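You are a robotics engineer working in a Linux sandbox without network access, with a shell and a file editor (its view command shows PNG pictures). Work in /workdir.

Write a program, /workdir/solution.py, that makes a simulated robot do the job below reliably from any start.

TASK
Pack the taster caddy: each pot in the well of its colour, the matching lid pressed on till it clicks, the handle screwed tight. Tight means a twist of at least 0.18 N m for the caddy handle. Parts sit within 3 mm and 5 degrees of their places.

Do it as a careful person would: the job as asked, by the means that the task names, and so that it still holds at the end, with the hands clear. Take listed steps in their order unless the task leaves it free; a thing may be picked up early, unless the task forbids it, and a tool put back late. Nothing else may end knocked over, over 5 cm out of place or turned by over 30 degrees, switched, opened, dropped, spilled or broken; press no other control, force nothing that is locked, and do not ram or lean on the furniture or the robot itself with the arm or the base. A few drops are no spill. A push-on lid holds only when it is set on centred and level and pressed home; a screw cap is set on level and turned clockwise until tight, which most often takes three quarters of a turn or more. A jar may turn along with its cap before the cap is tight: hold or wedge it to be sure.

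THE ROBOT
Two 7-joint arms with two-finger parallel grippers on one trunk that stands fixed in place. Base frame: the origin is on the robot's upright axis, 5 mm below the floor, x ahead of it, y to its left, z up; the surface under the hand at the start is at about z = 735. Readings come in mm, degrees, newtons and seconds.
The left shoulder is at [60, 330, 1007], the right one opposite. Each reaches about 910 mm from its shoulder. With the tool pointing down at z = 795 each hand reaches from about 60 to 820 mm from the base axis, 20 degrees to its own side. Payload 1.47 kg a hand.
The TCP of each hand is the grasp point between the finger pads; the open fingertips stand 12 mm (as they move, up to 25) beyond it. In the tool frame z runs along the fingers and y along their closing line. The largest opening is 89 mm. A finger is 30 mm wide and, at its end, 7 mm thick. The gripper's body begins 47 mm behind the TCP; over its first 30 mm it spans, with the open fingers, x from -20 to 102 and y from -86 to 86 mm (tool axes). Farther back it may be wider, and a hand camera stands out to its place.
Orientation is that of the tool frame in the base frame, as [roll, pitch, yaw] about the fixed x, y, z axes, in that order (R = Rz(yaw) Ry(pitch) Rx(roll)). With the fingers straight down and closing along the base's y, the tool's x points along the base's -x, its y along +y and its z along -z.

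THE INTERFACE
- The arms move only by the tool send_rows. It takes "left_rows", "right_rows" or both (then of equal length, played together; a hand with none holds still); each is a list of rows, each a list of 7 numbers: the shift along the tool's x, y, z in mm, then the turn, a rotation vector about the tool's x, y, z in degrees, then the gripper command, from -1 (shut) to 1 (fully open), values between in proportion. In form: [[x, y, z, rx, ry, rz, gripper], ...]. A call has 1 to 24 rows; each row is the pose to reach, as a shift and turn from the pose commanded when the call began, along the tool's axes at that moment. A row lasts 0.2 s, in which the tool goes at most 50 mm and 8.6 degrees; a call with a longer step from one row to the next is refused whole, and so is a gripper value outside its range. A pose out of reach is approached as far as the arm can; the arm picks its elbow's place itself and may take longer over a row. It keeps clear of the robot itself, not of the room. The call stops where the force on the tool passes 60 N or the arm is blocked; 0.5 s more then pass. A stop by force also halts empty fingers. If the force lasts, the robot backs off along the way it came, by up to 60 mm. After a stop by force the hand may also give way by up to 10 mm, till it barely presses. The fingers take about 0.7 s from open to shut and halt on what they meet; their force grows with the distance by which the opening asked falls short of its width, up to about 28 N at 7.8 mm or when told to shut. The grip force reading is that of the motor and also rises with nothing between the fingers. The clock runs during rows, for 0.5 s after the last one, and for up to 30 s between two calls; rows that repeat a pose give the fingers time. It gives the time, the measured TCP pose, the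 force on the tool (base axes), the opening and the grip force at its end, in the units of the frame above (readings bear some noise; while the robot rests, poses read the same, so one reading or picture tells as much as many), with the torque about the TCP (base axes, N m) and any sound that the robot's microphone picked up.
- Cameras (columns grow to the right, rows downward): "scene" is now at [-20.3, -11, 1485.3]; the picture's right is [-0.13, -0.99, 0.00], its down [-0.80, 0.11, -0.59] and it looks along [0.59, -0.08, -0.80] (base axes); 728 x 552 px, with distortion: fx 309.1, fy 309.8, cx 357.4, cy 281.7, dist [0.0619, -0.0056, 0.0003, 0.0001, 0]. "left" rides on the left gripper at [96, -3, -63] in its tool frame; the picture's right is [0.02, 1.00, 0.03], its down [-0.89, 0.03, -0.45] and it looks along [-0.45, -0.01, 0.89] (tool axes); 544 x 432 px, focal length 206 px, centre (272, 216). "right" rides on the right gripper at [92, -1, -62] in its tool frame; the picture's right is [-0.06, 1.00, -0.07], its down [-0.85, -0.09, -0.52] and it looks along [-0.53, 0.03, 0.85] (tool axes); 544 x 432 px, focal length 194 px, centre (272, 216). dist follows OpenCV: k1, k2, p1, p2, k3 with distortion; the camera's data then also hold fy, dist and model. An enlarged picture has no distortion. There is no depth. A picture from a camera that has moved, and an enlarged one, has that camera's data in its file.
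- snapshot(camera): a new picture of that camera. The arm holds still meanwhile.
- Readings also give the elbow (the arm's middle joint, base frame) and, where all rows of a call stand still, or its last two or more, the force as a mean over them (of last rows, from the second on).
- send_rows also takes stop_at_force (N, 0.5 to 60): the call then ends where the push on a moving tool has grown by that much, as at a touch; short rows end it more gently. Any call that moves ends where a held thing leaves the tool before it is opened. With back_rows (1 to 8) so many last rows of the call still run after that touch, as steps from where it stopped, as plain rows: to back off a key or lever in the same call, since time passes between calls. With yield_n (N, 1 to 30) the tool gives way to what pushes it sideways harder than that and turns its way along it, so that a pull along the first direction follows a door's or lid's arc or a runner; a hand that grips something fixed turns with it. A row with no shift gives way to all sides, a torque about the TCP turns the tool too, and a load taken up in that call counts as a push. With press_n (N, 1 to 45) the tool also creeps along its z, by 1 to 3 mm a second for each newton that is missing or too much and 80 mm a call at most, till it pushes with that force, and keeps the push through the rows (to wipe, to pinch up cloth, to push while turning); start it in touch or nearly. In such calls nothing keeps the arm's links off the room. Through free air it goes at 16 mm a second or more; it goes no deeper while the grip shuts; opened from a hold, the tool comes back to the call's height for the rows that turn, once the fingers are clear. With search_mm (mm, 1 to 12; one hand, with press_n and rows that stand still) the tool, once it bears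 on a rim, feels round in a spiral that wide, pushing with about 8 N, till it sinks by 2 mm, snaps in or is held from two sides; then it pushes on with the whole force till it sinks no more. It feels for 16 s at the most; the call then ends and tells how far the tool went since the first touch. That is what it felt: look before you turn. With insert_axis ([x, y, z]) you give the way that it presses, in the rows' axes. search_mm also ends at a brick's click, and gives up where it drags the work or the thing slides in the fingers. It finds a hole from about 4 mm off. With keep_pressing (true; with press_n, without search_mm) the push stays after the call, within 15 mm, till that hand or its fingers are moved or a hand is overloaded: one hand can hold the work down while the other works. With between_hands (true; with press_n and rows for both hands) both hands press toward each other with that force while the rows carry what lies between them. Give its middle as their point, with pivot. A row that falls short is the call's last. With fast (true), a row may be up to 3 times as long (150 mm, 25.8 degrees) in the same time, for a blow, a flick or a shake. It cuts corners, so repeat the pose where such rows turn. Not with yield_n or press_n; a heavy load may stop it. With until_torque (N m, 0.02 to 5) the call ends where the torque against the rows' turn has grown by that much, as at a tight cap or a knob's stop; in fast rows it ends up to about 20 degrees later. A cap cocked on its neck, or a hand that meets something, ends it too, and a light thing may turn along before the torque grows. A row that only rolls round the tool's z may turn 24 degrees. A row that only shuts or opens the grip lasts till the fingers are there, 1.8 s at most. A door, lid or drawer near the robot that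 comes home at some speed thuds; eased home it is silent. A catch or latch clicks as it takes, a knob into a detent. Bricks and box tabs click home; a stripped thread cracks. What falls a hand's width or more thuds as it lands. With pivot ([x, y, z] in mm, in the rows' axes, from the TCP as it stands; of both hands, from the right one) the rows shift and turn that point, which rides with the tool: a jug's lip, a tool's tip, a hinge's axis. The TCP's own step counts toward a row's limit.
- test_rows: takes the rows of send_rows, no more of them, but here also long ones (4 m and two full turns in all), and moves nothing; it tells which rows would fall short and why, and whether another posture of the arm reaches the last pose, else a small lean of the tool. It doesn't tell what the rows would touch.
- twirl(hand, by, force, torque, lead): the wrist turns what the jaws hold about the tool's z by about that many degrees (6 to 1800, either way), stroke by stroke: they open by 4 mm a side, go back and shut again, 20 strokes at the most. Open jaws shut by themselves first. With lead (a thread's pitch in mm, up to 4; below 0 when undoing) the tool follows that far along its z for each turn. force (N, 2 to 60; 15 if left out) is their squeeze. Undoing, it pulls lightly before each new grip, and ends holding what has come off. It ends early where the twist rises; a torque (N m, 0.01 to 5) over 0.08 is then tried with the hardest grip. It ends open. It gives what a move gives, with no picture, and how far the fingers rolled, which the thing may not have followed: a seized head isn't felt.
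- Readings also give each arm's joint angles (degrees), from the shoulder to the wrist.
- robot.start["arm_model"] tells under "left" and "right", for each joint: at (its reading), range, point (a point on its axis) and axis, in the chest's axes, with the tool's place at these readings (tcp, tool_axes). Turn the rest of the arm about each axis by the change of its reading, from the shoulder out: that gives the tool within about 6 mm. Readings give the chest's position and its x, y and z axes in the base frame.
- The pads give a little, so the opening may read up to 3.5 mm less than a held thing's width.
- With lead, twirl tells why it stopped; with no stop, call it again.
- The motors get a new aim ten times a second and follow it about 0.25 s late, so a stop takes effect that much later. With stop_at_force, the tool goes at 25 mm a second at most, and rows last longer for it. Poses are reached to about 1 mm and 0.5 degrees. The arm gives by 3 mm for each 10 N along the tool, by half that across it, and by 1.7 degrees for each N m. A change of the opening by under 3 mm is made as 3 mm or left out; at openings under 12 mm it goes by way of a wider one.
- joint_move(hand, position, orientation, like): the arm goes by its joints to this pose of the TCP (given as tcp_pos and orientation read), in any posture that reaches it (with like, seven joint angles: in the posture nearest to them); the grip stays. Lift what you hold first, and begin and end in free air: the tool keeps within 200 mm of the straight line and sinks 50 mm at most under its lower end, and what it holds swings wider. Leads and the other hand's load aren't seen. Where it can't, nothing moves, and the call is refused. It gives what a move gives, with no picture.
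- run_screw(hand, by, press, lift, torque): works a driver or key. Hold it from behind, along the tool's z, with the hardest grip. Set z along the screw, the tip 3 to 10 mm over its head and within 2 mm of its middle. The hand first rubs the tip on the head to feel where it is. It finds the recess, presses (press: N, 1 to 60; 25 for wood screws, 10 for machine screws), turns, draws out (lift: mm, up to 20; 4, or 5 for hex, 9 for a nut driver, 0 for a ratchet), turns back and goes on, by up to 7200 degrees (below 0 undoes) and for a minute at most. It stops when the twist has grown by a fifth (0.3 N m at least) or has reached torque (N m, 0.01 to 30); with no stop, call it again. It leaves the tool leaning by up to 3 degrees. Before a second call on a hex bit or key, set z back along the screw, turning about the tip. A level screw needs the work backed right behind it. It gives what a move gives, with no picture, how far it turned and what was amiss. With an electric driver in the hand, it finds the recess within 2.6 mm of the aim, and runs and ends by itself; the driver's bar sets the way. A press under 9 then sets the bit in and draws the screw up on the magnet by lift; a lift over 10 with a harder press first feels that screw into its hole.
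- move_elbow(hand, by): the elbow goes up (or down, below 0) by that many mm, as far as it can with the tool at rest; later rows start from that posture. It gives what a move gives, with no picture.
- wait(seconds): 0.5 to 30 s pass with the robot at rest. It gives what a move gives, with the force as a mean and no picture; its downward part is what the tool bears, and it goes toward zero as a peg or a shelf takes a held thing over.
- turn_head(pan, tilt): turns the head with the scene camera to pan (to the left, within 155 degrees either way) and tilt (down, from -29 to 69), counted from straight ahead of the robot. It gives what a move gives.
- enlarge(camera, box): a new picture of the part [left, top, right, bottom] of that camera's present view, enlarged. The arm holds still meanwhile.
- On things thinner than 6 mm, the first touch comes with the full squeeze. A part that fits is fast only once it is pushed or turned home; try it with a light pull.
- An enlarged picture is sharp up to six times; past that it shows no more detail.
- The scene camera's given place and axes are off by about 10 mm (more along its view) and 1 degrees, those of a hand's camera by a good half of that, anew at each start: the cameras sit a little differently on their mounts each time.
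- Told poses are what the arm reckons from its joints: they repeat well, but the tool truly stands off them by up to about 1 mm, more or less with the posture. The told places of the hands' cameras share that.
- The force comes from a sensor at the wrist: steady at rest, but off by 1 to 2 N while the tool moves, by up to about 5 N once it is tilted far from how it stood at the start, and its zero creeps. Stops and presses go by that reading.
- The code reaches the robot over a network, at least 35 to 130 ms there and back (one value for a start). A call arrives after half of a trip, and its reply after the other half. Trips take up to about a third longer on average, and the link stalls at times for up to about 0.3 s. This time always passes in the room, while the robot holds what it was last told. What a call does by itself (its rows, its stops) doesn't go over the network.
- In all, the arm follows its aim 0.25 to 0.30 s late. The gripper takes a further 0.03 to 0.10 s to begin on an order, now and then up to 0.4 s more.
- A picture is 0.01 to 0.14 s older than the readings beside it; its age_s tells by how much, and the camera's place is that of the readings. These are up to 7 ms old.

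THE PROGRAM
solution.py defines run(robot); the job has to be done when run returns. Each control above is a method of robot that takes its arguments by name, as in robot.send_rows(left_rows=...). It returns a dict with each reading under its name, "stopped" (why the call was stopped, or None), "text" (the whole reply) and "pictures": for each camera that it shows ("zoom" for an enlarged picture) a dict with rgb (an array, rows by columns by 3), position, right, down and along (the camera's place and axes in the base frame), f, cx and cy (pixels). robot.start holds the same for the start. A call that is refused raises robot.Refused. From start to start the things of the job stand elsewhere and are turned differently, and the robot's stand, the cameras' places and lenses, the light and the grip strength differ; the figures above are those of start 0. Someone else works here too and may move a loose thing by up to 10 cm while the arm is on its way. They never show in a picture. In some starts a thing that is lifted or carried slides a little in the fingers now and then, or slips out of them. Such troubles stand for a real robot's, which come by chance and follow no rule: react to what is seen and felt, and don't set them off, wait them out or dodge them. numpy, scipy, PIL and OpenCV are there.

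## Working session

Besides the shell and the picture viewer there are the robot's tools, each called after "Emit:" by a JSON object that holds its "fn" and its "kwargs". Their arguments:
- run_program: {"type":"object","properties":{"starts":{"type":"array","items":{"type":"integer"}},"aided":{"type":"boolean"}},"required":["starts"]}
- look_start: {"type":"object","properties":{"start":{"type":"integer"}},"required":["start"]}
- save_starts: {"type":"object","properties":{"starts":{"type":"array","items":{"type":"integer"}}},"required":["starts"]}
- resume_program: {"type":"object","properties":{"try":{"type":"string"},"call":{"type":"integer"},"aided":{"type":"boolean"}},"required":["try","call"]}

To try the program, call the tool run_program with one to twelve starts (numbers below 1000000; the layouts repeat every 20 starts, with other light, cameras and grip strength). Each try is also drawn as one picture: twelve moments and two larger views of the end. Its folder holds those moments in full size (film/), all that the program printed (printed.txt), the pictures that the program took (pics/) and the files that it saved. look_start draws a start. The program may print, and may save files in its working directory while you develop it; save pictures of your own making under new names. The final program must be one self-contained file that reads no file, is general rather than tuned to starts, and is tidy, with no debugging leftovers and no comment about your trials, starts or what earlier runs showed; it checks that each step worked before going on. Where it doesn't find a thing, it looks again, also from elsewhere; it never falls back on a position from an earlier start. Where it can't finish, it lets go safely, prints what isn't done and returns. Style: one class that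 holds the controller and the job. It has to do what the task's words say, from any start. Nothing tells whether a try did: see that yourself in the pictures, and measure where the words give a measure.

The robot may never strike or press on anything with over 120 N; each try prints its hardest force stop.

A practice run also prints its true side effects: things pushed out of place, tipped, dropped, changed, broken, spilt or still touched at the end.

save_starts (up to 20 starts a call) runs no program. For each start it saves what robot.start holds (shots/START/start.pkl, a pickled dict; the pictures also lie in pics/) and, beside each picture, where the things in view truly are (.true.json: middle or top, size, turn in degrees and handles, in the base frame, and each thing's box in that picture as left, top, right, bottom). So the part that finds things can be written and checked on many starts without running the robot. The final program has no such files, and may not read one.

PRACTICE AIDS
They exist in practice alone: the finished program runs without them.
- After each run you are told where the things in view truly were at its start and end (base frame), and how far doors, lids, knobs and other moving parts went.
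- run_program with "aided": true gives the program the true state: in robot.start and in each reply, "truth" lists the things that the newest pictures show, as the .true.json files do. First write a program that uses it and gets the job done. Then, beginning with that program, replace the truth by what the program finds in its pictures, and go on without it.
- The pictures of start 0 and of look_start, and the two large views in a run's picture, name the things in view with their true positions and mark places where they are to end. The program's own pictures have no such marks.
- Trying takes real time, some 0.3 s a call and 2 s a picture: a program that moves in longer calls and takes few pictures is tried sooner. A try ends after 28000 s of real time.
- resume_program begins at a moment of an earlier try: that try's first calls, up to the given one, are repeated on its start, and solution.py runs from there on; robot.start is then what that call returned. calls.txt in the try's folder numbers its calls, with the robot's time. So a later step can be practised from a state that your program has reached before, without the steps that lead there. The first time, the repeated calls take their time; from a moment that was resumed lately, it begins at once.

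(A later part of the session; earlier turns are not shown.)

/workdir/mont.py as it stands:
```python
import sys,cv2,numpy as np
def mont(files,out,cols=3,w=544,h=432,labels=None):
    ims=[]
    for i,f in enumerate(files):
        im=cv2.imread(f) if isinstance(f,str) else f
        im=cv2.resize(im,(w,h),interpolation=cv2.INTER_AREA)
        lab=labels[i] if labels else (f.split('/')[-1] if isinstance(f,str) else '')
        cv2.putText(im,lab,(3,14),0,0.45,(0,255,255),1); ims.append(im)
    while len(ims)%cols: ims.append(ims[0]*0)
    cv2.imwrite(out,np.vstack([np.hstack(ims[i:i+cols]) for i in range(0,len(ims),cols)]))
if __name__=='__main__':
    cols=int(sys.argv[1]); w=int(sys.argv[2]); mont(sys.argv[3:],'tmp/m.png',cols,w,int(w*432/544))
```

```bash
cd /workdir && cat src/30_motion.py src/23_grips.py; cat dev.py lq.sh; cat debug.py
```

```text
    """Finds the kit, moves the arms and packs the caddy. A step that fails raises RuntimeError."""

    def __init__(self, robot):
        self.robot, self.state = robot, robot.start
        self.sounds = []
        self.opening = dict.fromkeys(SIDE, FULL_OPENING)
        self.parked = set()
        self.mounts = {}
        for hand in SIDE:
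            view, (place, axes) = picture_view(robot.start["pictures"][hand]), self.pose(hand)
            self.mounts[hand] = moved(view, eye=(view.eye - place) @ axes, axes=axes.T @ view.axes)
        self.scene = None
        self.camera_error, self.palette = {}, {}
        self.level, self.caddy, self.wells, self.leaflet, self.boards = ROUGH_LEVEL, None, {}, None, []
        self.parts, self.packed, self.fallen, self.silent, self.inspected = {}, set(), {}, set(), []
        self.laid, self.misses = set(), Counter()
        self.held, self.tare = None, np.zeros(3)

    # ------------------------------------------------------------------ moving

    def note(self, reply):
        """Keep the readings and the sounds of a reply."""
        self.state = reply
        self.sounds += [line for line in reply["text"].splitlines() if line.startswith("heard")]
        return reply

    def pose(self, hand):
        axes = Rotation.from_euler("xyz", self.state[hand + "_orientation"], degrees=True).as_matrix()
        return np.array(self.state[hand + "_tcp_pos"], float), axes

    def send(self, hand, poses, **options):
        """One call that takes the tool through the given poses. Gives why it stopped, if it did."""
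        here, axes = self.pose(hand)
        grip = float(np.clip(2 * self.opening[hand] / FULL_OPENING - 1, -1, 1))
        rows = [[*((p - here) @ axes).tolist(), *turn_vector(axes.T @ r).tolist(), grip] for p, r in poses]
        reply = self.note(self.robot.send_rows(**{hand + "_rows": rows}, **options))
        gone = "left the tool" in (reply["stopped"] or "")
        if self.held and (gone or not self.is_gripping(hand, self.held.grip)):
            self.note(self.robot.wait(seconds=1))
            if not self.is_gripping(hand, self.held.grip):
                self.lose_hold()
        return None if gone else reply["stopped"]

    def is_gripping(self, hand, grip):
        return abs(self.state[hand + "_width"] - grip.width + 1) < 4.5 and self.state[hand + "_grasp_force"] > 1.5

    def lose_hold(self):
        """Note where the held part was lost, and end the step."""
        held, self.held = self.held, None
        self.fallen[name_of(held)] = self.pose(held.hand)[0]
        self.set_opening(held.hand, held.grip.opening)
        raise RuntimeError(f"the {name_of(held)} slipped out of the fingers")

    def move(self, hand, pose, step=30.0, within=2.5):
        """Go straight to a pose through free air."""
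        for _ in range(6):
            self.send(hand, straight_way(hand, self.pose(hand), pose, step)[:24])
            here, axes = self.pose(hand)
            off = np.linalg.norm(here - pose[0]), turn_between(axes, pose[1])
            if off[0] < within and off[1] < 1.5:
                return
        if off[0] > 4 or off[1] > 3:
            raise RuntimeError(f"the {hand} hand didn't get where it was sent")

    def feel(self, hand, pose, force=3.0, step=2.0):
        """Go slowly towards a pose until the tool touches something. Tells whether it did."""
        step = max(step, np.linalg.norm(pose[0] - self.pose(hand)[0]) / 23.5)
        return bool(self.send(hand, straight_way(hand, self.pose(hand), pose, step)[:24], stop_at_force=force))

    def press(self, hand, force, rows=6, **options):
        """Push straight down with a force, drawing the hand in by as much as the push spreads the arm."""
        place, axes = self.pose(hand)
        more = force - (self.state[hand + "_wrist_force"][2] - self.tare[2])
        pose = place + ARM_SPREAD * more * heading(bearing(SHOULDER[hand] - place)), axes
        self.send(hand, [pose] * rows, press_n=force, insert_axis=(-axes[2]).tolist(), **options)

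    def set_opening(self, hand, opening):
        """Open or shut the fingers where they are."""
        if abs(opening - self.opening[hand]) > 0.5:
            self.opening[hand] = opening
            self.send(hand, [self.pose(hand)])

    def room(self, points, skip=None):
        """How far points are from the caddy, the leaflet and all parts but the one named."""
        gaps = [distance_to(item, points) for item in [self.caddy, *self.parts.values()]
                if item and name_of(item) != skip]
        if self.leaflet:
            gaps.append(distance_to_leaflet(self.leaflet, points) - (6 if "scene" in self.camera_error else 40))
        return np.min([np.full(points.shape[:-1], 1000.0), *gaps], axis=0)

    def gaps(self, poses, balls, skip=None):
        """At each pose, the least gap from balls that ride on the tool to the things, and to the ground."""
        points = np.array([place + balls[:, :3] @ axes.T for place, axes in poses])
        ground = self.level + BOARD_THICKNESS * (inside_boards(self.boards, points) > -7)
        return (self.room(points, skip) - balls[:, 3]).min(1), (points[..., 2] - balls[:, 3] - ground).min(1)

    def rise(self, hand):
        """Draw the empty hand up until it is above the things round it."""
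        pose, balls = self.pose(hand), hand_balls(self.opening[hand])
        for by in max(self.level + SAFE_HEIGHT - lowest(pose, balls), 0) + np.arange(0, 90, 10):
            if self.gaps([raised(pose, by)], balls)[0][0] > 22:
                break
        if by > 3:
            self.move(hand, raised(pose, by), step=15, within=8)

    def refuge(self, hand, pose, by):
        """A pose above the given one, drawn in as far as the arm's reach needs."""
        place, axes = raised(pose, by)
        inward = heading(bearing(SHOULDER[hand] - place))
        for pull in range(0, 200, 10):
            if posture(hand, place + pull * inward, axes)[1] > 5 and self.gaps(
                    [(place + pull * inward, axes)], np.array([[0, 0, -75, 120]]))[0][0] > 15:
                return place + pull * inward, axes
        return place, axes

    def travel(self, hand, pose):
        """Take the empty hand to a pose by its joints, by a higher way where the direct one isn't clear."""
        self.rise(hand)
        balls = hand_balls(self.opening[hand])
        least = min(self.gaps([self.pose(hand), pose], balls)[0].min() - 4, 20)
        routes = []
        for by in (0, 40, 100, 170):
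            stops = [self.refuge(hand, end, by) for end in (self.pose(hand), pose) if by] + [pose]
            joints = [np.array(self.state[hand + "_joint angles"])] + [posture(hand, *stop)[0] for stop in stops]
            way = [pose_of(hand, q) for a, b in zip(joints, joints[1:]) for q in np.linspace(a, b, 25)]
            things, ground = self.gaps(way, balls)
            routes.append((min(things.min() - least, ground.min() - SAFE_HEIGHT + 18, 0), stops, joints[1:]))
        _, stops, joints = max(routes, key=lambda route: route[0])
        self.parked.discard(hand)
        for (place, axes), like in zip(stops, joints):
            orientation = Rotation.from_matrix(axes).as_euler("xyz", degrees=True)
            try:
                self.note(self.robot.joint_move(hand=hand, position=place.tolist(),
                                                orientation=orientation.tolist(), like=like.tolist()))
            except self.robot.Refused:
                self.move(hand, (place, axes))
            if np.linalg.norm(self.pose(hand)[0] - place) > 10:
                raise RuntimeError(f"the {hand} arm was stopped on its way")

    def park(self, hands):
        """Take hands out to their sides, clear of the work and of the head's sight."""
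        for hand in hands:
            if hand not in self.parked:
                self.travel(hand, (np.array([250.0, 690 * SIDE[hand], 1030]), pointing_down(170 * SIDE[hand])))
                self.parked.add(hand)

    def bring(self, hand, pose):
        """Bring a hand to the work, with the other one out of its way."""
        self.park([other for other in SIDE if other != hand])
        self.travel(hand, pose)

    def hop(self, stops):
        """The poses on a way through some stops, each raised just enough for the held part to clear all things."""
        held, load = self.held, hull(self.held)
        balls = np.vstack([hand_balls(held.grip.width), np.c_[load, np.zeros(len(load))]])
        way = stops[:1] + [pose for a, b in zip(stops, stops[1:]) for pose in straight_way(held.hand, a, b, 20)]
        steps, lifts = np.arange(len(way)), np.zeros(len(way))
        low = steps
        while len(low) and lifts.max() < 140:
            things, ground = self.gaps([raised(way[k], lifts[k]) for k in low], balls, name_of(held))
            low = low[(things < 16) | (ground < 10)]
            lifts[low] += 6
        lifts = (lifts - 16 * (np.abs(steps[:, None] - steps) - 1).clip(0)).max(1)
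        return [raised(pose, lift) for pose, lift in zip(way, lifts)], lifts

    def carry(self, pose):
        """Take the held part to a pose, or to above it, on a way that is short, low and easy for the arm."""
        hand, start = self.held.hand, raised(self.pose(self.held.hand), 15)
        middle, side = (start[0] + pose[0]) / 2, heading(bearing(pose[0] - start[0]) + 90)
        straight = straight_way(hand, start, pose, 20)
        detours = [[], joint_way(hand, start, pose)]
        detours += [[(middle + by * side, straight[len(straight) // 2][1])] for by in (50, -50, 100, -100)]
        detours += [[(middle - back * AHEAD, axes) for _, axes in (start, pose)] for back in (60, 140)]
        routes = []
        for detour in detours:
            way, lifts = self.hop([start, *detour, pose])
            eases = [posture(hand, *stop)[1] for stop in way]
            lack = min(min(eases) + 5, min(eases) - min(eases[0], eases[-1], 9) + 3, 139 - lifts.max(), 0)
            routes.append((1000 * lack - lifts.sum() - 30 * len(way), way))
        way = max(routes, key=lambda route: route[0])[1]
        self.move(hand, way[0], step=10, within=5)
        for k in range(1, len(way), 24):
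            self.send(hand, way[k:k + 24])
        self.move(hand, way[-1], within=5)



def grips_for(part, to_stand):
    """The ways to hold a part that is to end upright, or else lying.

    In each, the fingers are tilted about their closing line, and a point of theirs (across the
    finger, and back from its tip) lies at a height on the part's axis. A less sure grip costs more."""
    s, lying, upright = part.scale, is_lying(part), is_upright(part)
    if upright:
        ways = {"pot": [(tilt, 0, 12, up * s, abs(tilt) / 6 + up / 5 - 2)
                        for tilt in (0, 14, -14, 28, -28, 42) for up in (11, 20)],
                "lid": [(tilt, -7 * np.sign(tilt), 0, 1.3 - 6 * s + 0.14 * abs(tilt) + up,
                         abs(tilt) / 4 + up ** 2 / 2.5) for tilt in (0, 10, -10, 20, -20, 30) for up in (0, 2.5, 5.5)],
                "handle": [(0, 0, 18, 40 * s, 0)],
                "caddy": [(tilt, -7 * np.sign(tilt), 0, 2.5 + 0.14 * tilt, tilt / 4) for tilt in (0, 10, 20, 30)]}
    elif lying and to_stand:
        ways = {"pot": [(tilt, 0, 10, 10 * s, 0) for tilt in (-40, 50)],
                "lid": [(tilt, -10 * np.sign(tilt), 0, 5 - 6 * s, 0) for tilt in (-32, 48)],
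                "handle": [(-40, 0, 0, -12 * s, 0)]}
    elif lying:
        ways = {"pot": [(side * tilt, 0, back, 0, abs(tilt - 90) / 6 + 7 - back / 2)
                        for side in (-1, 1) for tilt in (55, 72, 90, 108, 125) for back in (14, 6)],
                "lid": [(tilt, 0, 8, 0, abs(abs(tilt) - 90) / 6) for tilt in (-115, -90, -65, 65, 90, 115)],
                "handle": [(side * tilt, 0, back, up * s, abs(tilt - 90) / 12 + abs(up - 4) / 6 + 5 - back / 2)
                           for up in (4, -10, -24, 40, -42) for side in (-1, 1)
                           for tilt, back in ((90, 10), (90, 5), (72, 5), (108, 5), (55, 3), (125, 3))]}
    else:
        ways = {} if to_stand else {
            "pot": [(tilt, 0, 10, -10 * s, 0) for tilt in (140, -130)],
            "lid": [(tilt, 10 * np.sign(tilt), 0, 6 * s - 5, 0) for tilt in (148, -132)],
            "handle": [(140, 0, 0, 0, 0)]}
    grips = []
    for tilt, x, back, height, cost in ways.get(part.kind, ()):
        width = s * [width for start, width in WIDTHS[part.kind] if start * s < height][-1]
        for slack, more in ((28, 0), (22, 1)) if part.kind == "handle" and to_stand else ((16, 0), (7, 4)):
            grips.append(SimpleNamespace(
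                axes=pointing_down(0) @ turn(LEFT, tilt), anchor=np.array([x, 0, finger_length(width) - back]),
                height=height, width=width, opening=width + slack, cost=cost + more,
                shut=width - POT_SQUEEZE if part.kind == "pot" else 0))
    return grips


def holding(part, grip):
    """The tool's pose in which a grip holds a part."""
    axes = part.axes @ grip.axes
    return part.place + grip.height * part.axes[:, 2] - axes @ grip.anchor, axes


def spins(part, grip):
    """The part turned about its own axis in all the ways that let a grip come from above."""
    axes, yaws = part.axes, range(0, 360, 12)
    if is_lying(part):
        x = unit(across(-UP, axes[:, 2])) * np.sign(grip.axes[0, 2])
        axes, yaws = np.array([x, np.cross(axes[:, 2], x), axes[:, 2]]).T, SHAPES[part.kind]["rolls"]
    return [moved(part, axes=axes @ turn(UP, yaw)) for yaw in yaws]


def in_frame(part, pose):
    """A part's place and axes as seen from the tool."""
    return moved(part, place=(part.place - pose[0]) @ pose[1], axes=pose[1].T @ part.axes)


def from_frame(part, pose):
    return moved(part, place=pose[0] + pose[1] @ part.place, axes=pose[1] @ part.axes)
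import pickle,glob,re,numpy as np,cv2,time,sys
from mont import mont
np.set_printoptions(suppress=True,precision=2,linewidth=200)
def source():
    fs=sorted(glob.glob('src/[0-9]*.py')); s=''
    for f in fs:
        if f>='src/3' and 'class ' not in s: s+='\n\nclass CaddyPacker:\n'
        s+=open(f).read()
    return s
exec(compile(source(),'built','exec'))
def load(d):
    L=pickle.load(open(d+'/log.pkl','rb'))
    fs=sorted(f for f in glob.glob(d+'/pics/*.png') if '/000_' not in f)
    assert len(fs)==len(L),(len(fs),len(L))
    for v,f in zip(L,fs): v['rgb']=cv2.imread(f)[...,::-1]; v['file']=f
    return L
def bare():
    s=CaddyPacker.__new__(CaddyPacker); s.scale=1.0; s.camera_error={c:np.zeros(6) for c in ('scene','left','right')}; return s
def tr(v,n):
    for t in v['truth']:
        if t['name']==n: return t
def draw(view,items,others=()):
    im=np.ascontiguousarray(view.rgb[...,::-1]*1.3).clip(0,255).astype(np.uint8)
    for it in items:
        for u in project(view,outline(it,view,3,others)[0]): cv2.circle(im,(int(round(u[0])),int(round(u[1]))),1,(255,255,0),-1)
    return im
RUNS=sorted(glob.glob('runs/009_*')+glob.glob('runs/010_*'),key=lambda d:int(d.split('start')[1]))
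class Run:
    """R=Run(dir); R.calls; R.view(n); R.packer(n) (state just before the picture of call n is used); R.L[n]['truth']"""
    def __init__(s,d):
        d=d if '/' in d else sorted(glob.glob(f'runs/{d}'))[-1]
        s.d=d; s.L=pickle.load(open(d+'/log.pkl','rb')); s.calls=sorted(n for n in s.L if isinstance(n,int))
        s.files=dict(zip(s.calls[::-1],sorted(glob.glob(d+'/pics/*zoom.png'),key=lambda f:-int(f.split('/')[-1].split('_')[0]))))
    def view(s,n):
        v=s.L[n]['view']; w=make_view(cv2.GaussianBlur(cv2.imread(s.files[n])[...,::-1].astype(np.float32),(0,0),0.8),v.eye,v.axes,v.f,v.centre); w.screens=v.screens; return w
    def packer(s,n):
        p=CaddyPacker.__new__(CaddyPacker); vars(p).update(pickle.loads(pickle.dumps(s.L[n]))); p.mounts=s.L.get('mounts'); return p
def tname(c): return {'pot':f'{c.colour} cracker pot','lid':f'{c.colour} pot lid','handle':'caddy handle','caddy':'taster caddy'}[c.kind]
#!/bin/bash
./lg.sh $1 $2 $3 ${4:-165} | grep -v "press_n\|follow_caddy\|search:\|saf: 3\|twirl" | sed -E 's/ t[0-9]+ / /; s/guess \[[^]]*\]//; s/Looking again: (the )?/!! /; s/recognise/rec/'


# ---- development hooks
import time, pickle, traceback
np.set_printoptions(suppress=True, precision=1, linewidth=220)
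class Spy:
    def __init__(s, r): s.r=r; s.start=r.start; s.Refused=r.Refused; s.n=0; s.truth={}; s.log={}
    def __getattr__(s, k):
        def f(**a):
            try: o=getattr(s.r,k)(**a)
            except s.r.Refused as e: print('   REFUSED',k,e); raise
            finally: s.n+=1
            if k in('enlarge','snapshot'): s.truth.update({t['name']:t for t in o.get('truth',[])})
            ex=[l for l in o['text'].splitlines() if l.startswith('heard') or 'out of reach' in l]
            h=a.get('hand') or ('left' if 'left_rows' in a else 'right')
            if o.get('stopped') or ex or 'press_n' in a or k=='twirl': print(f"     [{s.n}] {k} {({x:v for x,v in a.items() if 'rows' not in x and x not in('insert_axis','position','orientation','like')})} p{o[h+'_tcp_pos']} F{o[h+'_wrist_force']} T{o[h+'_ft_torque']} w{o[h+'_width']} q7 {o[h+'_joint angles'][6]}",(o.get('stopped') or '')[:60],ex or '',o.get('fingers rolled',''))
            return o
        return f
def tname(c): return {'pot':f'{c.colour} cracker pot','lid':f'{c.colour} pot lid','handle':'caddy handle','caddy':'taster caddy'}[c.kind]
def show(s,c):
    t=s.robot.truth.get(tname(c))
    return f"{name_of(c)} {c.place} tilt {angle(c.axes[:,2],UP):.1f} sc {c.score:.2f} r {getattr(c,'rating',0):.2f}"+(f" ERR {c.place-t['centre']-(6*c.scale*UP if c.kind=='caddy' else 0)} T{t['tilt']}" if t else '')
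def slim(v): return moved(v,rgb=None,tone=None,fields={})
def hook(name,after):
    f=getattr(CaddyPacker,name)
    def g(s,*a,**k):
        s._before=s.held; o=f(s,*a,**k); m=after(s,o,*a)
        if m: print(f"[{s.robot.n}] t{s.state['t']:.0f} {name}:",m)
        return o
    setattr(CaddyPacker,name,g)
def keep(s,o,*a):
    s.robot.log.update(mounts={h:slim(v) for h,v in s.mounts.items()},scene=s.scene and slim(s.scene))
    s.robot.log[s.robot.n]=dict(view=slim(o),truth=dict(s.robot.truth),**{k:(v.copy() if hasattr(v,'copy') else v) for k,v in vars(s).items() if k not in('robot','mounts','scene','state','truth','_last','_before')},state={k:v for k,v in s.state.items() if k not in('pictures','truth')},view_screens=None)
def keep2(s,o,*a): s.robot.log[s.robot.n]['view']=slim(o)
hook('enlarged',keep); hook('look',keep2)
hook('calibrate',lambda s,o,h:f"{h} {show(s,s.caddy)} s {s.caddy.scale:.3f}/{s.robot.truth.get('taster caddy',{'size':[0]})['size'][0]/170:.3f} {s.camera_error[h]}")
hook('touch_caddy',lambda s,o,h:f"{o:.1f} seen {s.caddy.place[2]:.1f}")
hook('touch_top',lambda s,o,h,p:f"{name_of(p)} {o:.1f}")
hook('tighten',lambda s,o,h:f"{o:.2f}")
hook('search',lambda s,o,v,c,sp:f"{c} "+' '.join((show(s,s.parts[n]) if s.parts[n].rating<0.8 and not s.parts[n].measured else '.') if n in s.parts else 'NO '+n for n in map(name_of,kit(s.caddy)) if n not in s.packed))
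hook('inspect',lambda s,o,g:f"{o} guess {g.place} r {g.rating:.2f} -> "+(show(s,s.parts[name_of(g)]) if o else show(s,g)))
hook('recognise',lambda s,o,h,p,v,hf:f"{len(v)} "+(show(s,o) if o else 'NONE '+name_of(p)))
hook('check_hold',lambda s,o,v:show(s,s.parts[name_of(s.held)])+f" d {s.held.place-s._before.place} {turn_vector(s.held.axes@s._before.axes.T)}")
hook('follow_caddy',lambda s,o,*a:f"{o} "+show(s,s.caddy)+f" yaw {bearing(s.caddy.axes[:,0]):.1f}")
hook('pick_up',lambda s,p,*a:f"{p.name} {p.hand} tilt {turn_vector(pointing_down(0).T@p.grip.axes)[1]:.0f} h {p.grip.height:.1f} open {p.grip.opening:.0f} merit {p.merit:.1f} margin {p.margin:.1f} ease {p.pick.ease:.0f},{p.place.ease:.0f} w {s.state[p.hand+'_width']}/{p.grip.width:.1f}")
DROPS=0
_rng=np.random.default_rng(); _dropped=[]; _send=CaddyPacker.send
def send(s,hand,poses,**k):
    if s.held and not k and len(poses)>5 and np.linalg.norm((poses[-1][0]-poses[0][0])[:2])>60 and len(_dropped)<DROPS and name_of(s.held) not in _dropped and _rng.random()<dict(pot=0.4,lid=0.5,handle=0.45)[s.held.kind]:
        n=int(_rng.integers(1,len(poses))); _dropped.append(name_of(s.held)); here,axes=s.pose(hand); op=s.held.grip.width+5
        rows=[[*((p-here)@axes).tolist(),*turn_vector(axes.T@r).tolist(),float(2*(op if i>=n else s.opening[hand])/FULL_OPENING-1)] for i,(p,r) in enumerate((poses+[poses[-1]]*4)[:n+4])][:24]
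        s.note(s.robot.send_rows(**{hand+'_rows':rows})); s.opening[hand]=op
        print(f"[{s.robot.n}] DROP {name_of(s.held)} row {n}/{len(poses)} at {from_frame(s.held,poses[n]).place} caddy {s.caddy.place}")
        s.lose_hold()
    return _send(s,hand,poses,**k)
CaddyPacker.send=send
hook('roll_clear',lambda s,o,p,w:f"{name_of(p)} {w}")
hook('draw_in',lambda s,o,sh:f"{sh}")
_print=print
def print(*a,**k):
    import sys
    if sys.exc_info()[0] not in (None,RuntimeError) and str(a[0]).startswith('Looking'): a=(*a,traceback.format_exc())
    with open('log.txt','a') as f: _print(*a,file=f)
    if not str(a[0]).lstrip().startswith('['): _print(*a)
def run(robot):
    r=Spy(robot); t=time.process_time()
    try: CaddyPacker(r).run()
    except Exception: print(traceback.format_exc())
    pickle.dump(r.log,open('log.pkl','wb')); print('cpu',round(time.process_time()-t))
```

```bash
cd /workdir && cat lg.sh && grep -n "DROP\|Looking" runs/037_start16338/log.txt | cut -c1-200; echo; grep -n "DROP\|Looking" runs/037_start17347/log.txt | cut -c1-200; echo;  grep -n "DROP\|Looking" runs/037_start12241/log.txt | cut -c1-200; echo;  grep -n "DROP\|Looking" runs/037_start14292/log.txt | cut -c1-200
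```

```text
#!/bin/bash
# lg.sh RUN FROM TO : log lines between calls
awk -v a=${2:-0} -v b=${3:-99999} '{ if (match($0,/^ *\[[0-9]+\]/)) {n=substr($0,RSTART,RLENGTH); gsub(/[^0-9]/,"",n); n+=0} if (n>=a && n<=b) print }' runs/$1/log.txt | sed -E "s/stopped in row ([0-9]+) \((left|right) hand\): the force on the tool.*/TOUCH \1/; s/send_rows //; s/'//g; s/  +/ /g; s/stop_at_force/saf/; s/hand out of reach, approached as far as the arm can/OOR/" | cut -c1-${4:-190}
9:Looking again: the red pot isn't where it was seen.
16:[81] DROP red pot row 4/18 at [627.8 -43.  807.7] caddy [502.8 118.7 747.6]
17:Looking again: the red pot slipped out of the fingers.
34:[138] DROP green pot row 9/14 at [601.2  94.5 793.4] caddy [502.5 117.4 747.6]
35:Looking again: the green pot slipped out of the fingers.
42:[165] DROP orange pot row 1/16 at [658.1 358.7 774.5] caddy [502.7 118.7 747.6]
43:Looking again: the orange pot slipped out of the fingers.
95:Looking again: the green lid slipped out of the fingers.
115:Looking again: the cream lid slipped out of the fingers.
147:Looking again: the orange lid slipped out of the fingers.
154:[571] DROP orange lid row 8/10 at [476.3 189.4 815.8] caddy [503.5 118.6 747.6]
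155:Looking again: the orange lid slipped out of the fingers.
166:Looking again: the orange lid isn't where it was seen.
177:Looking again: the orange lid isn't where it was seen.
188:Looking again: the orange lid isn't where it was seen.
199:Looking again: the orange lid isn't where it was seen.
209:Looking again: the orange lid isn't where it was seen.

18:[87] DROP cream pot row 16/18 at [ 693.  -287.   802.7] caddy [ 667.  -204.7  750.7]
19:Looking again: the cream pot slipped out of the fingers.
34:[147] DROP red pot row 1/7 at [666.  -49.7 794.3] caddy [ 667.3 -204.4  750.7]
35:Looking again: the red pot slipped out of the fingers.
62:[243] DROP green lid row 14/21 at [ 620.8 -196.1  820.4] caddy [ 667.4 -205.   750.7]
63:Looking again: the green lid slipped out of the fingers.
75:[294] DROP orange lid row 15/18 at [ 589.9 -200.9  821.7] caddy [ 667.9 -205.   750.7]
76:Looking again: the orange lid slipped out of the fingers.
85:[321] DROP red lid row 15/16 at [ 636.2 -139.6  822.7] caddy [ 667.4 -204.8  750.7]
86:Looking again: the red lid slipped out of the fingers.
100:[370] DROP cream lid row 1/17 at [ 458.3 -417.   760.5] caddy [ 667.6 -204.9  750.7]
101:Looking again: the cream lid slipped out of the fingers.
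119:Looking again: the green lid isn't where it was seen.
128:Looking again: the green lid slipped out of the fingers.
144:Looking again: the red lid isn't where it was seen.
155:Looking again: the red lid isn't where it was seen.
166:Looking again: the red lid isn't where it was seen.
177:Looking again: the red lid isn't where it was seen.
188:Looking again: the red lid isn't where it was seen.

37:[149] DROP cream pot row 7/11 at [577.  -68.6 812.4] caddy [629.4  43.5 766.2]
38:Looking again: the cream pot slipped out of the fingers.
55:[207] DROP cream lid row 15/18 at [596.5  22.7 835.5] caddy [628.9  44.5 766.2]
56:Looking again: the cream lid slipped out of the fingers.
101:Looking again: the orange lid isn't where it was seen.
134:[490] DROP orange lid row 3/6 at [556.5 111.8 840.5] caddy [630.2  43.2 766.2]
135:Looking again: the orange lid slipped out of the fingers.
172:[631] DROP red lid row 11/17 at [691.2   5.8 836.4] caddy [630.2  43.3 766.2]
173:Looking again: the red lid slipped out of the fingers.
226:Looking again: the red lid isn't where it was seen.
276:Looking again: the cream lid can't be found.
308:Looking again: the cream lid can't be found.
339:Looking again: the cream lid can't be found.
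371:Looking again: the cream lid can't be found.
403:Looking again: the cream lid can't be found.

10:[61] DROP cream pot row 1/9 at [651.8 -28.5 796.1] caddy [ 641.1 -110.2  745.5]
11:Looking again: the cream pot slipped out of the fingers.
36:[149] DROP green pot row 13/18 at [722.4 -81.3 831.4] caddy [ 641.3 -110.2  745.5]
37:Looking again: the green pot slipped out of the fingers.
85:[333] DROP orange lid row 1/20 at [ 457.9 -379.9  754.5] caddy [ 641.2 -110.3  745.5]
86:Looking again: the orange lid slipped out of the fingers.
129:Looking again: the handle slipped out of the fingers.
```

```bash
cd /workdir && ./lg.sh 037_start16338 560 640 200; echo; ./lg.sh 037_start17347 480 560 200
```

```text
[562] t1015 recognise: 1 orange lid [532. 347.4 736.7] tilt 0.0 sc 0.83 r 1.03 ERR [-1. 0.4 -0.3] T0
[565] t1018 recognise: 2 orange lid [532.2 347.3 737. ] tilt 0.0 sc 0.78 r 0.98 ERR [-0.8 0.3 -0. ] T0
[569] t1027 pick_up: orange lid left tilt 0 h -4.3 open 68 merit 17.7 margin 1.9 ease 16,20 w 52.4/52.4
[571] DROP orange lid row 8/10 at [476.3 189.4 815.8] caddy [503.5 118.6 747.6]
Looking again: the orange lid slipped out of the fingers.
[576] t1035 follow_caddy: True caddy [503.6 118.7 747.6] tilt 0.0 sc 0.72 r 0.00 ERR [0.6 0.7 0. ] T0 yaw 77.2
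[585] t1060 inspect: True guess [478.5 278.7 755.1] r 0.55 -> orange lid [492.1 286.1 734.7] tilt 167.3 sc 0.78 r 0.94 ERR [-0.9 0.1 0.7] T167
[585] t1060 search: scene . .
[588] t1082 recognise: 1 orange lid [492.3 286.3 735.2] tilt 166.6 sc 0.81 r 0.98 ERR [-0.7 0.3 1.2] T167
[591] t1085 recognise: 2 orange lid [492.3 286.1 735.7] tilt 166.5 sc 0.74 r 0.84 ERR [-0.7 0.1 1.7] T167
[595] t1093 pick_up: orange lid left tilt 148 h 0.6 open 68 merit 26.6 margin 9.7 ease 31,26 w 52.4/52.4
[600] t1099 check_hold: orange lid [623.4 338.5 777.7] tilt 90.2 sc 0.49 r 0.84 ERR [ 0.4 -0.5 1.7] T91 d [ 0.3 -0.1 -0.2] [ 0. -0. -0.]
 [603] {saf: 3.0} p[628.1, 316.0, 761.7] F[0.9, -1.3, -2.6] T[0.46, 0.12, 0.1] w52.0 q7 129.8 TOUCH 11
[612] t1126 recognise: 1 orange lid [631.7 351.4 755.1] tilt 106.6 sc 0.36 r 0.45 ERR [13.7 -8.6 18.1] T180
[617] t1132 recognise: 2 NONE orange lid
Looking again: the orange lid isnt where it was seen.
[621] t1135 follow_caddy: True caddy [503.6 118.7 747.6] tilt 0.0 sc 0.72 r 0.00 ERR [0.6 0.7 0. ] T0 yaw 77.2
[630] t1159 inspect: True guess [620.8 362. 735.2] r 0.62 -> orange lid [618. 360.2 737.3] tilt 179.9 sc 0.75 r 0.89 ERR [-0. 0.2 0.3] T180
[630] t1159 search: scene . .
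[633] t1178 recognise: 1 orange lid [618. 360.3 737.3] tilt 179.5 sc 0.80 r 1.00 ERR [0. 0.3 0.3] T180
[636] t1181 recognise: 2 orange lid [618. 360.2 737.4] tilt 179.6 sc 0.76 r 0.90 ERR [-0. 0.2 0.4] T180

[480] t949 recognise: 1 green lid [763.3 24.3 736.7] tilt 0.0 sc 0.77 r 0.96 ERR [-0.7 0.3 -0.3] T0
[484] t954 recognise: 2 green lid [763.3 24.2 737.1] tilt 0.0 sc 0.76 r 0.95 ERR [-0.7 0.2 0.1] T0
[488] t962 pick_up: green lid right tilt 20 h -2.3 open 76 merit 12.0 margin 2.4 ease 8,29 w 60.4/60.1
[493] t968 check_hold: green lid [ 732.2 -173.5 822.6] tilt 0.2 sc 0.60 r 0.95 ERR [-0.8 0.5 0.6] T0 d [-0.3 -0.1 -0.1] [-0. 0. -0.]
[493] t968 follow_caddy: True caddy [ 666.9 -204.3 750.7] tilt 0.0 sc 0.77 r 0.00 ERR [-1.1 0.7 0.3] T0 yaw 70.9
 [495] {saf: 3.0} p[731.8, -173.1, 811.4] F[-0.5, -0.5, 1.1] T[0.07, -0.06, 0.04] w60.4 q7 55.4 TOUCH 17
 [496] {press_n: 7} p[732.2, -172.8, 811.0] F[-1.1, -1.1, 7.3] T[0.03, -0.03, 0.04] w60.4 q7 55.7 
 [507] {saf: 3.0} p[732.2, -172.7, 822.6] F[0.3, -0.3, 0.8] T[0.07, 0.07, 0.01] w13.7 q7 57.9 TOUCH 14
[507] t989 touch_top: green lid 1.4
 [508] {press_n: 13} p[732.0, -172.4, 820.8] F[-2.0, -0.7, 12.8] T[0.09, 0.16, -0.01] w13.7 q7 57.8 [heard: snap] 
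[517] t1007 recognise: 1 red lid [ 545.9 -488. 761. ] tilt 106.0 sc 0.46 r 0.58 ERR [19.9 1. 24. ] T180
[523] t1015 recognise: 2 NONE red lid
Looking again: the red lid isnt where it was seen.
[527] t1018 follow_caddy: True caddy [ 667.7 -204.9 750.7] tilt 0.0 sc 0.69 r 0.00 ERR [-0.3 0.1 0.3] T0 yaw 70.7
[536] t1038 inspect: True guess [ 527.6 -490.3 734.9] r 0.82 -> red lid [ 525.6 -488.4 738.1] tilt 179.9 sc 0.73 r 0.91 ERR [-0.4 0.6 1.1] T180
[536] t1038 search: scene . . .
[539] t1057 recognise: 1 red lid [ 525.5 -488.4 738. ] tilt 179.9 sc 0.75 r 0.94 ERR [-0.5 0.6 1. ] T180
[542] t1061 recognise: 2 red lid [ 525.4 -488.3 737.5] tilt 179.7 sc 0.68 r 0.77 ERR [-0.6 0.7 0.5] T180
[546] t1069 pick_up: red lid right tilt 148 h 1.4 open 76 merit 26.9 margin 9.1 ease 30,24 w 60.0/60.1
[551] t1075 check_hold: red lid [ 586.7 -484. 782.3] tilt 89.4 sc 0.49 r 0.77 ERR [0.7 1. 1.3] T90 d [ 0.8 0. -1.5] [ 0.2 0.4 -0.1]
 [554] {saf: 3.0} p[598.3, -466.8, 762.9] F[-0.1, -1.9, -1.9] T[-0.15, 0.14, -0.12] w60.0 q7 131.1 TOUCH 11
```

```bash
cd /workdir && grep -l "lid .* tilt 148\|lid .* tilt -132" runs/*/log.txt; for r in $(grep -l "lid .* tilt 148\|lid .* tilt -132" runs/*/log.txt); do echo == $r; grep -A6 "pick_up: .* lid .* tilt \(148\|-132\)" $r | grep -v "^--" | sed -E "s/stopped in row ([0-9]+) .*/TOUCH/; s/  +/ /g" | cut -c1-170 | grep "pick_up\|check_hold\|send_rows\|recognise: 1" | head -12; done
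```

```text
runs/023_start6/log.txt
runs/028_start113/log.txt
runs/028_start119/log.txt
runs/029_start119/log.txt
runs/031_start142/log.txt
runs/037_start12241/log.txt
runs/037_start16338/log.txt
runs/037_start17347/log.txt
== runs/023_start6/log.txt
[63] t109 pick_up: red lid right tilt -132 h 1.2 open 75 merit 26.7 margin 7.1 ease 36,14 w 58.7/58.6
[68] t118 check_hold: red lid [ 685.9 -288.7 785.6] tilt 90.1 sc 0.63 r 1.05 ERR [-0.1 -0.7 0.6] T90 d [0.3 0.3 0.3] [0. 0. 0.]
 [71] send_rows {'stop_at_force': 3.0} p[689.5, -268.8, 775.6] F[0.7, -0.8, 0.3] T[0.04, 0.09, -0.05] w58.3 q7 -66.4 TOUCH
[81] t139 recognise: 1 red lid [ 688.2 -288.8 765.1] tilt 88.6 sc 0.55 r 0.68 ERR [0.2 0.2 1.1] T90
[87] t151 pick_up: red lid right tilt 48 h -1.2 open 75 merit 26.3 margin 5.7 ease 10,36 w 57.6/58.6
== runs/028_start113/log.txt
[467] t919 pick_up: green lid left tilt 148 h 0.9 open 72 merit 24.6 margin 11.0 ease 62,16 w 56.0/55.7
[472] t926 check_hold: green lid [525.3 252.8 776.6] tilt 90.3 sc 0.52 r 0.84 ERR [ 0.3 -0.2 0.6] T90 d [ 0.6 0. -0.3] [-0. 0. 0.]
 [475] send_rows {'stop_at_force': 3.0} p[520.9, 229.7, 759.1] F[0.3, -0.6, 0.9] T[-0.01, 0.08, 0.06] w56.0 q7 127.1 TOUCH
[484] t956 recognise: 1 green lid [518.7 254.8 756.2] tilt 90.7 sc 0.62 r 0.43 ERR [-0.3 0.8 0.2] T90
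[490] t967 pick_up: green lid left tilt 48 h -0.9 open 72 merit 26.8 margin 5.7 ease 46,23 w 55.2/55.7
[495] t975 check_hold: green lid [565. 313. 752.8] tilt 3.0 sc 0.91 r 0.89 ERR [-0. -0. -1.2] T1 d [-0.9 0.2 1.3] [-0. -2.9 -0. ]
== runs/028_start119/log.txt
== runs/029_start119/log.txt
[1133] t2618 pick_up: red lid left tilt 148 h 1.0 open 73 merit 25.8 margin 10.2 ease 19,26 w 56.1/56.5
[1138] t2625 check_hold: red lid [643.4 253. 785.6] tilt 88.2 sc 0.51 r 0.87 ERR [-0.6 -0. 1.6] T89 d [ 0.9 -0. -0.9] [ 0.3 2.1 -0.2]
 [1141] send_rows {'stop_at_force': 3.0} p[632.8, 232.8, 767.7] F[1.6, -0.8, -0.5] T[0.21, 0.05, 0.22] w55.4 q7 125.2 TOUCH
[1150] t2652 recognise: 1 NONE red lid
[1173] t2712 pick_up: red lid left tilt 148 h 1.0 open 73 merit 27.7 margin 6.8 ease 30,26 w 56.1/56.5
[1178] t2719 check_hold: red lid [644.3 252.2 785.8] tilt 90.7 sc 0.52 r 0.79 ERR [-0.7 -0.8 1.8] T91 d [ 0.2 0.1 -1.1] [ 0.3 -0.7 -0.2]
 [1181] send_rows {'stop_at_force': 3.0} p[633.0, 233.6, 766.4] F[1.8, -1.0, -0.6] T[0.24, 0.04, 0.25] w56.1 q7 126.9 TOUCH
[1190] t2746 recognise: 1 red lid [669.8 237.8 764.7] tilt 91.2 sc 0.55 r 0.41 ERR [ 24.8 -14.2 0.7] T90
== runs/031_start142/log.txt
[366] t656 pick_up: cream lid right tilt -132 h 0.7 open 70 merit 27.1 margin 4.8 ease 27,55 w 53.6/53.9
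[371] t663 check_hold: cream lid [ 560.5 -169.8 783.9] tilt 90.2 sc 0.42 r 0.64 ERR [-0.5 0.2 -0.1] T91 d [ 0.2 -0.3 0.2] [0. 0. 0.]
 [374] send_rows {'stop_at_force': 3.0} p[557.8, -149.0, 773.2] F[0.7, -0.9, 1.3] T[0.16, 0.11, -0.08] w53.6 q7 -54.3 TOUCH
[381] t687 recognise: 1 NONE cream lid
[404] t750 pick_up: cream lid right tilt 148 h 0.7 open 70 merit 27.1 margin 7.8 ease 28,21 w 53.3/53.9
[409] t756 check_hold: cream lid [ 561.1 -170.9 784.2] tilt 89.9 sc 0.40 r 0.61 ERR [0.1 0.1 1.2] T90 d [ 1.1 -0.4 -0.5] [-0. -0. 0.]
 [412] send_rows {'stop_at_force': 3.0} p[565.4, -147.0, 766.1] F[0.8, -1.1, 1.7] T[0.23, 0.02, -0.1] w53.3 q7 135.2 TOUCH
[421] t784 recognise: 1 cream lid [ 574.4 -192.6 770. ] tilt 97.1 sc 0.36 r 0.45 ERR [16.4 11.4 28. ] T180
[447] t852 pick_up: cream lid right tilt 148 h 0.7 open 70 merit 27.0 margin 7.9 ease 26,21 w 53.6/53.9
[452] t859 check_hold: cream lid [ 561.7 -170.7 784.1] tilt 89.9 sc 0.36 r 0.63 ERR [0.7 0.3 0.1] T90 d [ 0.7 -0.3 -0.3] [ 0. 0. -0.]
 [455] send_rows {'stop_at_force': 3.0} p[565.8, -145.9, 766.5] F[0.8, -1.4, 2.0] T[0.29, 0.02, -0.13] w53.6 q7 136.1 TOUCH
[464] t887 recognise: 1 cream lid [ 563.3 -169.9 764.1] tilt 89.9 sc 0.46 r 0.58 ERR [0.3 0.1 1.1] T90
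== runs/037_start12241/log.txt
[815] t1885 pick_up: red lid right tilt 148 h 1.1 open 74 merit 20.9 margin 3.8 ease 35,28 w 57.3/57.5
[820] t1893 check_hold: red lid [ 650.3 -235.6 796.6] tilt 90.2 sc 0.53 r 1.02 ERR [-0.7 0.4 0.6] T90 d [ 0.2 -0. -0.1] [ 0. 0. -0.]
 [823] send_rows {'stop_at_force': 3.0} p[638.6, -217.4, 778.7] F[0.6, 0.3, 0.0] T[-0.08, 0.04, -0.05] w57.3 q7 123.9 TOUCH
[832] t1919 recognise: 1 NONE red lid
== runs/037_start16338/log.txt
[595] t1093 pick_up: orange lid left tilt 148 h 0.6 open 68 merit 26.6 margin 9.7 ease 31,26 w 52.4/52.4
[600] t1099 check_hold: orange lid [623.4 338.5 777.7] tilt 90.2 sc 0.49 r 0.84 ERR [ 0.4 -0.5 1.7] T91 d [ 0.3 -0.1 -0.2] [ 0. -0. -0.]
 [603] send_rows {'stop_at_force': 3.0} p[628.1, 316.0, 761.7] F[0.9, -1.3, -2.6] T[0.46, 0.12, 0.1] w52.0 q7 129.8 TOUCH
[612] t1126 recognise: 1 orange lid [631.7 351.4 755.1] tilt 106.6 sc 0.36 r 0.45 ERR [13.7 -8.6 18.1] T180
[641] t1189 pick_up: orange lid left tilt 148 h 0.6 open 68 merit 27.7 margin 9.9 ease 31,26 w 52.8/52.4
[646] t1195 check_hold: orange lid [623.1 338.6 777.8] tilt 90.2 sc 0.49 r 0.90 ERR [ 0.1 -0.4 0.8] T91 d [ 0.5 -0.2 -0.3] [ 0. 0. -0.]
 [649] send_rows {'stop_at_force': 3.0} p[628.0, 315.9, 760.7] F[1.2, -0.6, -2.7] T[0.43, 0.13, 0.13] w52.8 q7 127.8 TOUCH
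[658] t1221 recognise: 1 orange lid [628.7 352. 755. ] tilt 106.3 sc 0.38 r 0.48 ERR [13.7 -8. 18. ] T180
[684] t1282 pick_up: orange lid left tilt 148 h 0.6 open 68 merit 27.7 margin 10.1 ease 29,26 w 52.4/52.4
[689] t1289 check_hold: orange lid [623.4 338.2 777.3] tilt 90.2 sc 0.46 r 0.83 ERR [-0.6 0.2 1.3] T91 d [-0.1 0.1 0.1] [ 0. 0. -0.]
 [692] send_rows {'stop_at_force': 3.0} p[628.2, 315.3, 761.4] F[1.5, -0.7, -2.7] T[0.45, 0.17, 0.2] w52.4 q7 127.4 TOUCH
[701] t1315 recognise: 1 orange lid [632.1 351.3 755.7] tilt 107.5 sc 0.37 r 0.42 ERR [13.1 -8.7 18.7] T180
== runs/037_start17347/log.txt
[268] t494 pick_up: green lid right tilt -132 h 1.4 open 76 merit 24.1 margin 7.4 ease 28,28 w 59.7/60.1
[273] t502 check_hold: green lid [727.7 74.8 781. ] tilt 90.4 sc 0.54 r 0.85 ERR [-0.3 -0.2 -0. ] T90 d [-0.2 0.1 -0.2] [-0. -0. -0.]
 [276] send_rows {'stop_at_force': 3.0} p[724.5, 54.8, 769.8] F[1.5, 0.5, 0.6] T[-0.04, 0.14, 0.11] w59.7 q7 98.5 TOUCH
[285] t524 recognise: 1 orange lid [590.1 86.2 737.4] tilt 0.0 sc 0.79 r 0.98 ERR [0.1 0.2 0.4] T0
[292] t536 pick_up: orange lid right tilt 0 h -5.1 open 76 merit 18.7 margin 2.4 ease 42,30 w 60.4/60.1
[346] t685 pick_up: red lid right tilt -132 h 1.4 open 76 merit 24.2 margin 7.7 ease 35,70 w 60.0/60.1
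[351] t692 check_hold: red lid [ 545.7 -466.5 781.1] tilt 90.0 sc 0.55 r 0.70 ERR [-0.3 -0.5 0.1] T91 d [-2.3 0.1 2. ] [-0. 0.2 -0. ]
 [354] send_rows {'stop_at_force': 3.0} p[564.7, -449.3, 770.1] F[0.3, -1.0, -2.3] T[-0.03, 0.2, -0.12] w60.0 q7 -38.5 TOUCH
[361] t709 recognise: 1 cream lid [ 425.7 -436.8 737.7] tilt 0.0 sc 0.64 r 0.80 ERR [-0.3 0.2 0.7] T0
[368] t721 pick_up: cream lid right tilt 0 h -5.1 open 76 merit 16.7 margin 2.4 ease 9,41 w 60.4/60.1
[546] t1069 pick_up: red lid right tilt 148 h 1.4 open 76 merit 26.9 margin 9.1 ease 30,24 w 60.0/60.1
[551] t1075 check_hold: red lid [ 586.7 -484. 782.3] tilt 89.4 sc 0.49 r 0.77 ERR [0.7 1. 1.3] T90 d [ 0.8 0. -1.5] [ 0.2 0.4 -0.1]
```

```bash
cd /workdir; cat res.py; cat pm.py
```

```text
"""res.py RUN CALL [codefile]: solution.py that restores the packer's state (as of the last picture at or before CALL) and runs the code (default: s.run())."""
import sys,pickle,base64,zlib
from dev import *
run_,call=sys.argv[1],int(sys.argv[2]); L=pickle.load(open(run_+'/log.pkl','rb'))
k=max(n for n in L if isinstance(n,int) and n<=call); d=dict(L[k])
if 'mounts' in L: d['mounts'],d['scene']=L['mounts'],L['scene']
else:
    r=SimpleNamespace(start=pickle.load(open(f"shots/{run_.split('start')[1]}/start.pkl",'rb')))
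    d['mounts']={h:moved(v,rgb=None,tone=None) for h,v in CaddyPacker(r).mounts.items()}; d['scene']=None
for x in('view','state','view_screens','_last','_before'): d.pop(x,None)
code=open(sys.argv[3]).read() if len(sys.argv)>3 else 's.run()\n'
open('solution.py','w').write(source()+open('debug.py').read()+f'''
import base64,zlib
def run(robot):
    r=Spy(robot); r.n={call}; s=CaddyPacker.__new__(CaddyPacker); vars(s).update(pickle.loads(zlib.decompress(base64.b64decode({base64.b64encode(zlib.compress(pickle.dumps(d)))!r}))))
    s.robot=r; r.truth=s.truth; s.state=r.wait(seconds=0.5)
    def T(*names):
        t={{x['name']:x for x in r.snapshot(camera=names[0])['truth']}}
        print('   truth',*[(n,t[n]['centre'],t[n]['yaw'],t[n]['tilt'],t[n]['foot_top_z']) for n in t if any(k in n for k in names[1:]) and 'board' not in n and 'leaf' not in n])
    try:
'''+''.join('        '+l+'\n' for l in code.splitlines())+'''    except Exception: print(traceback.format_exc())
    pickle.dump(r.log,open('log.pkl','wb'))
''')
print('state from call',k)
"""pm.py RUN COLS WIDTH calls... -> tmp/m.png"""
from dev import *
import os
R=Run(sys.argv[1]); os.system(f"python3 mont.py {sys.argv[2]} {sys.argv[3]} "+' '.join(R.files[int(n)] for n in sys.argv[4:]))
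```

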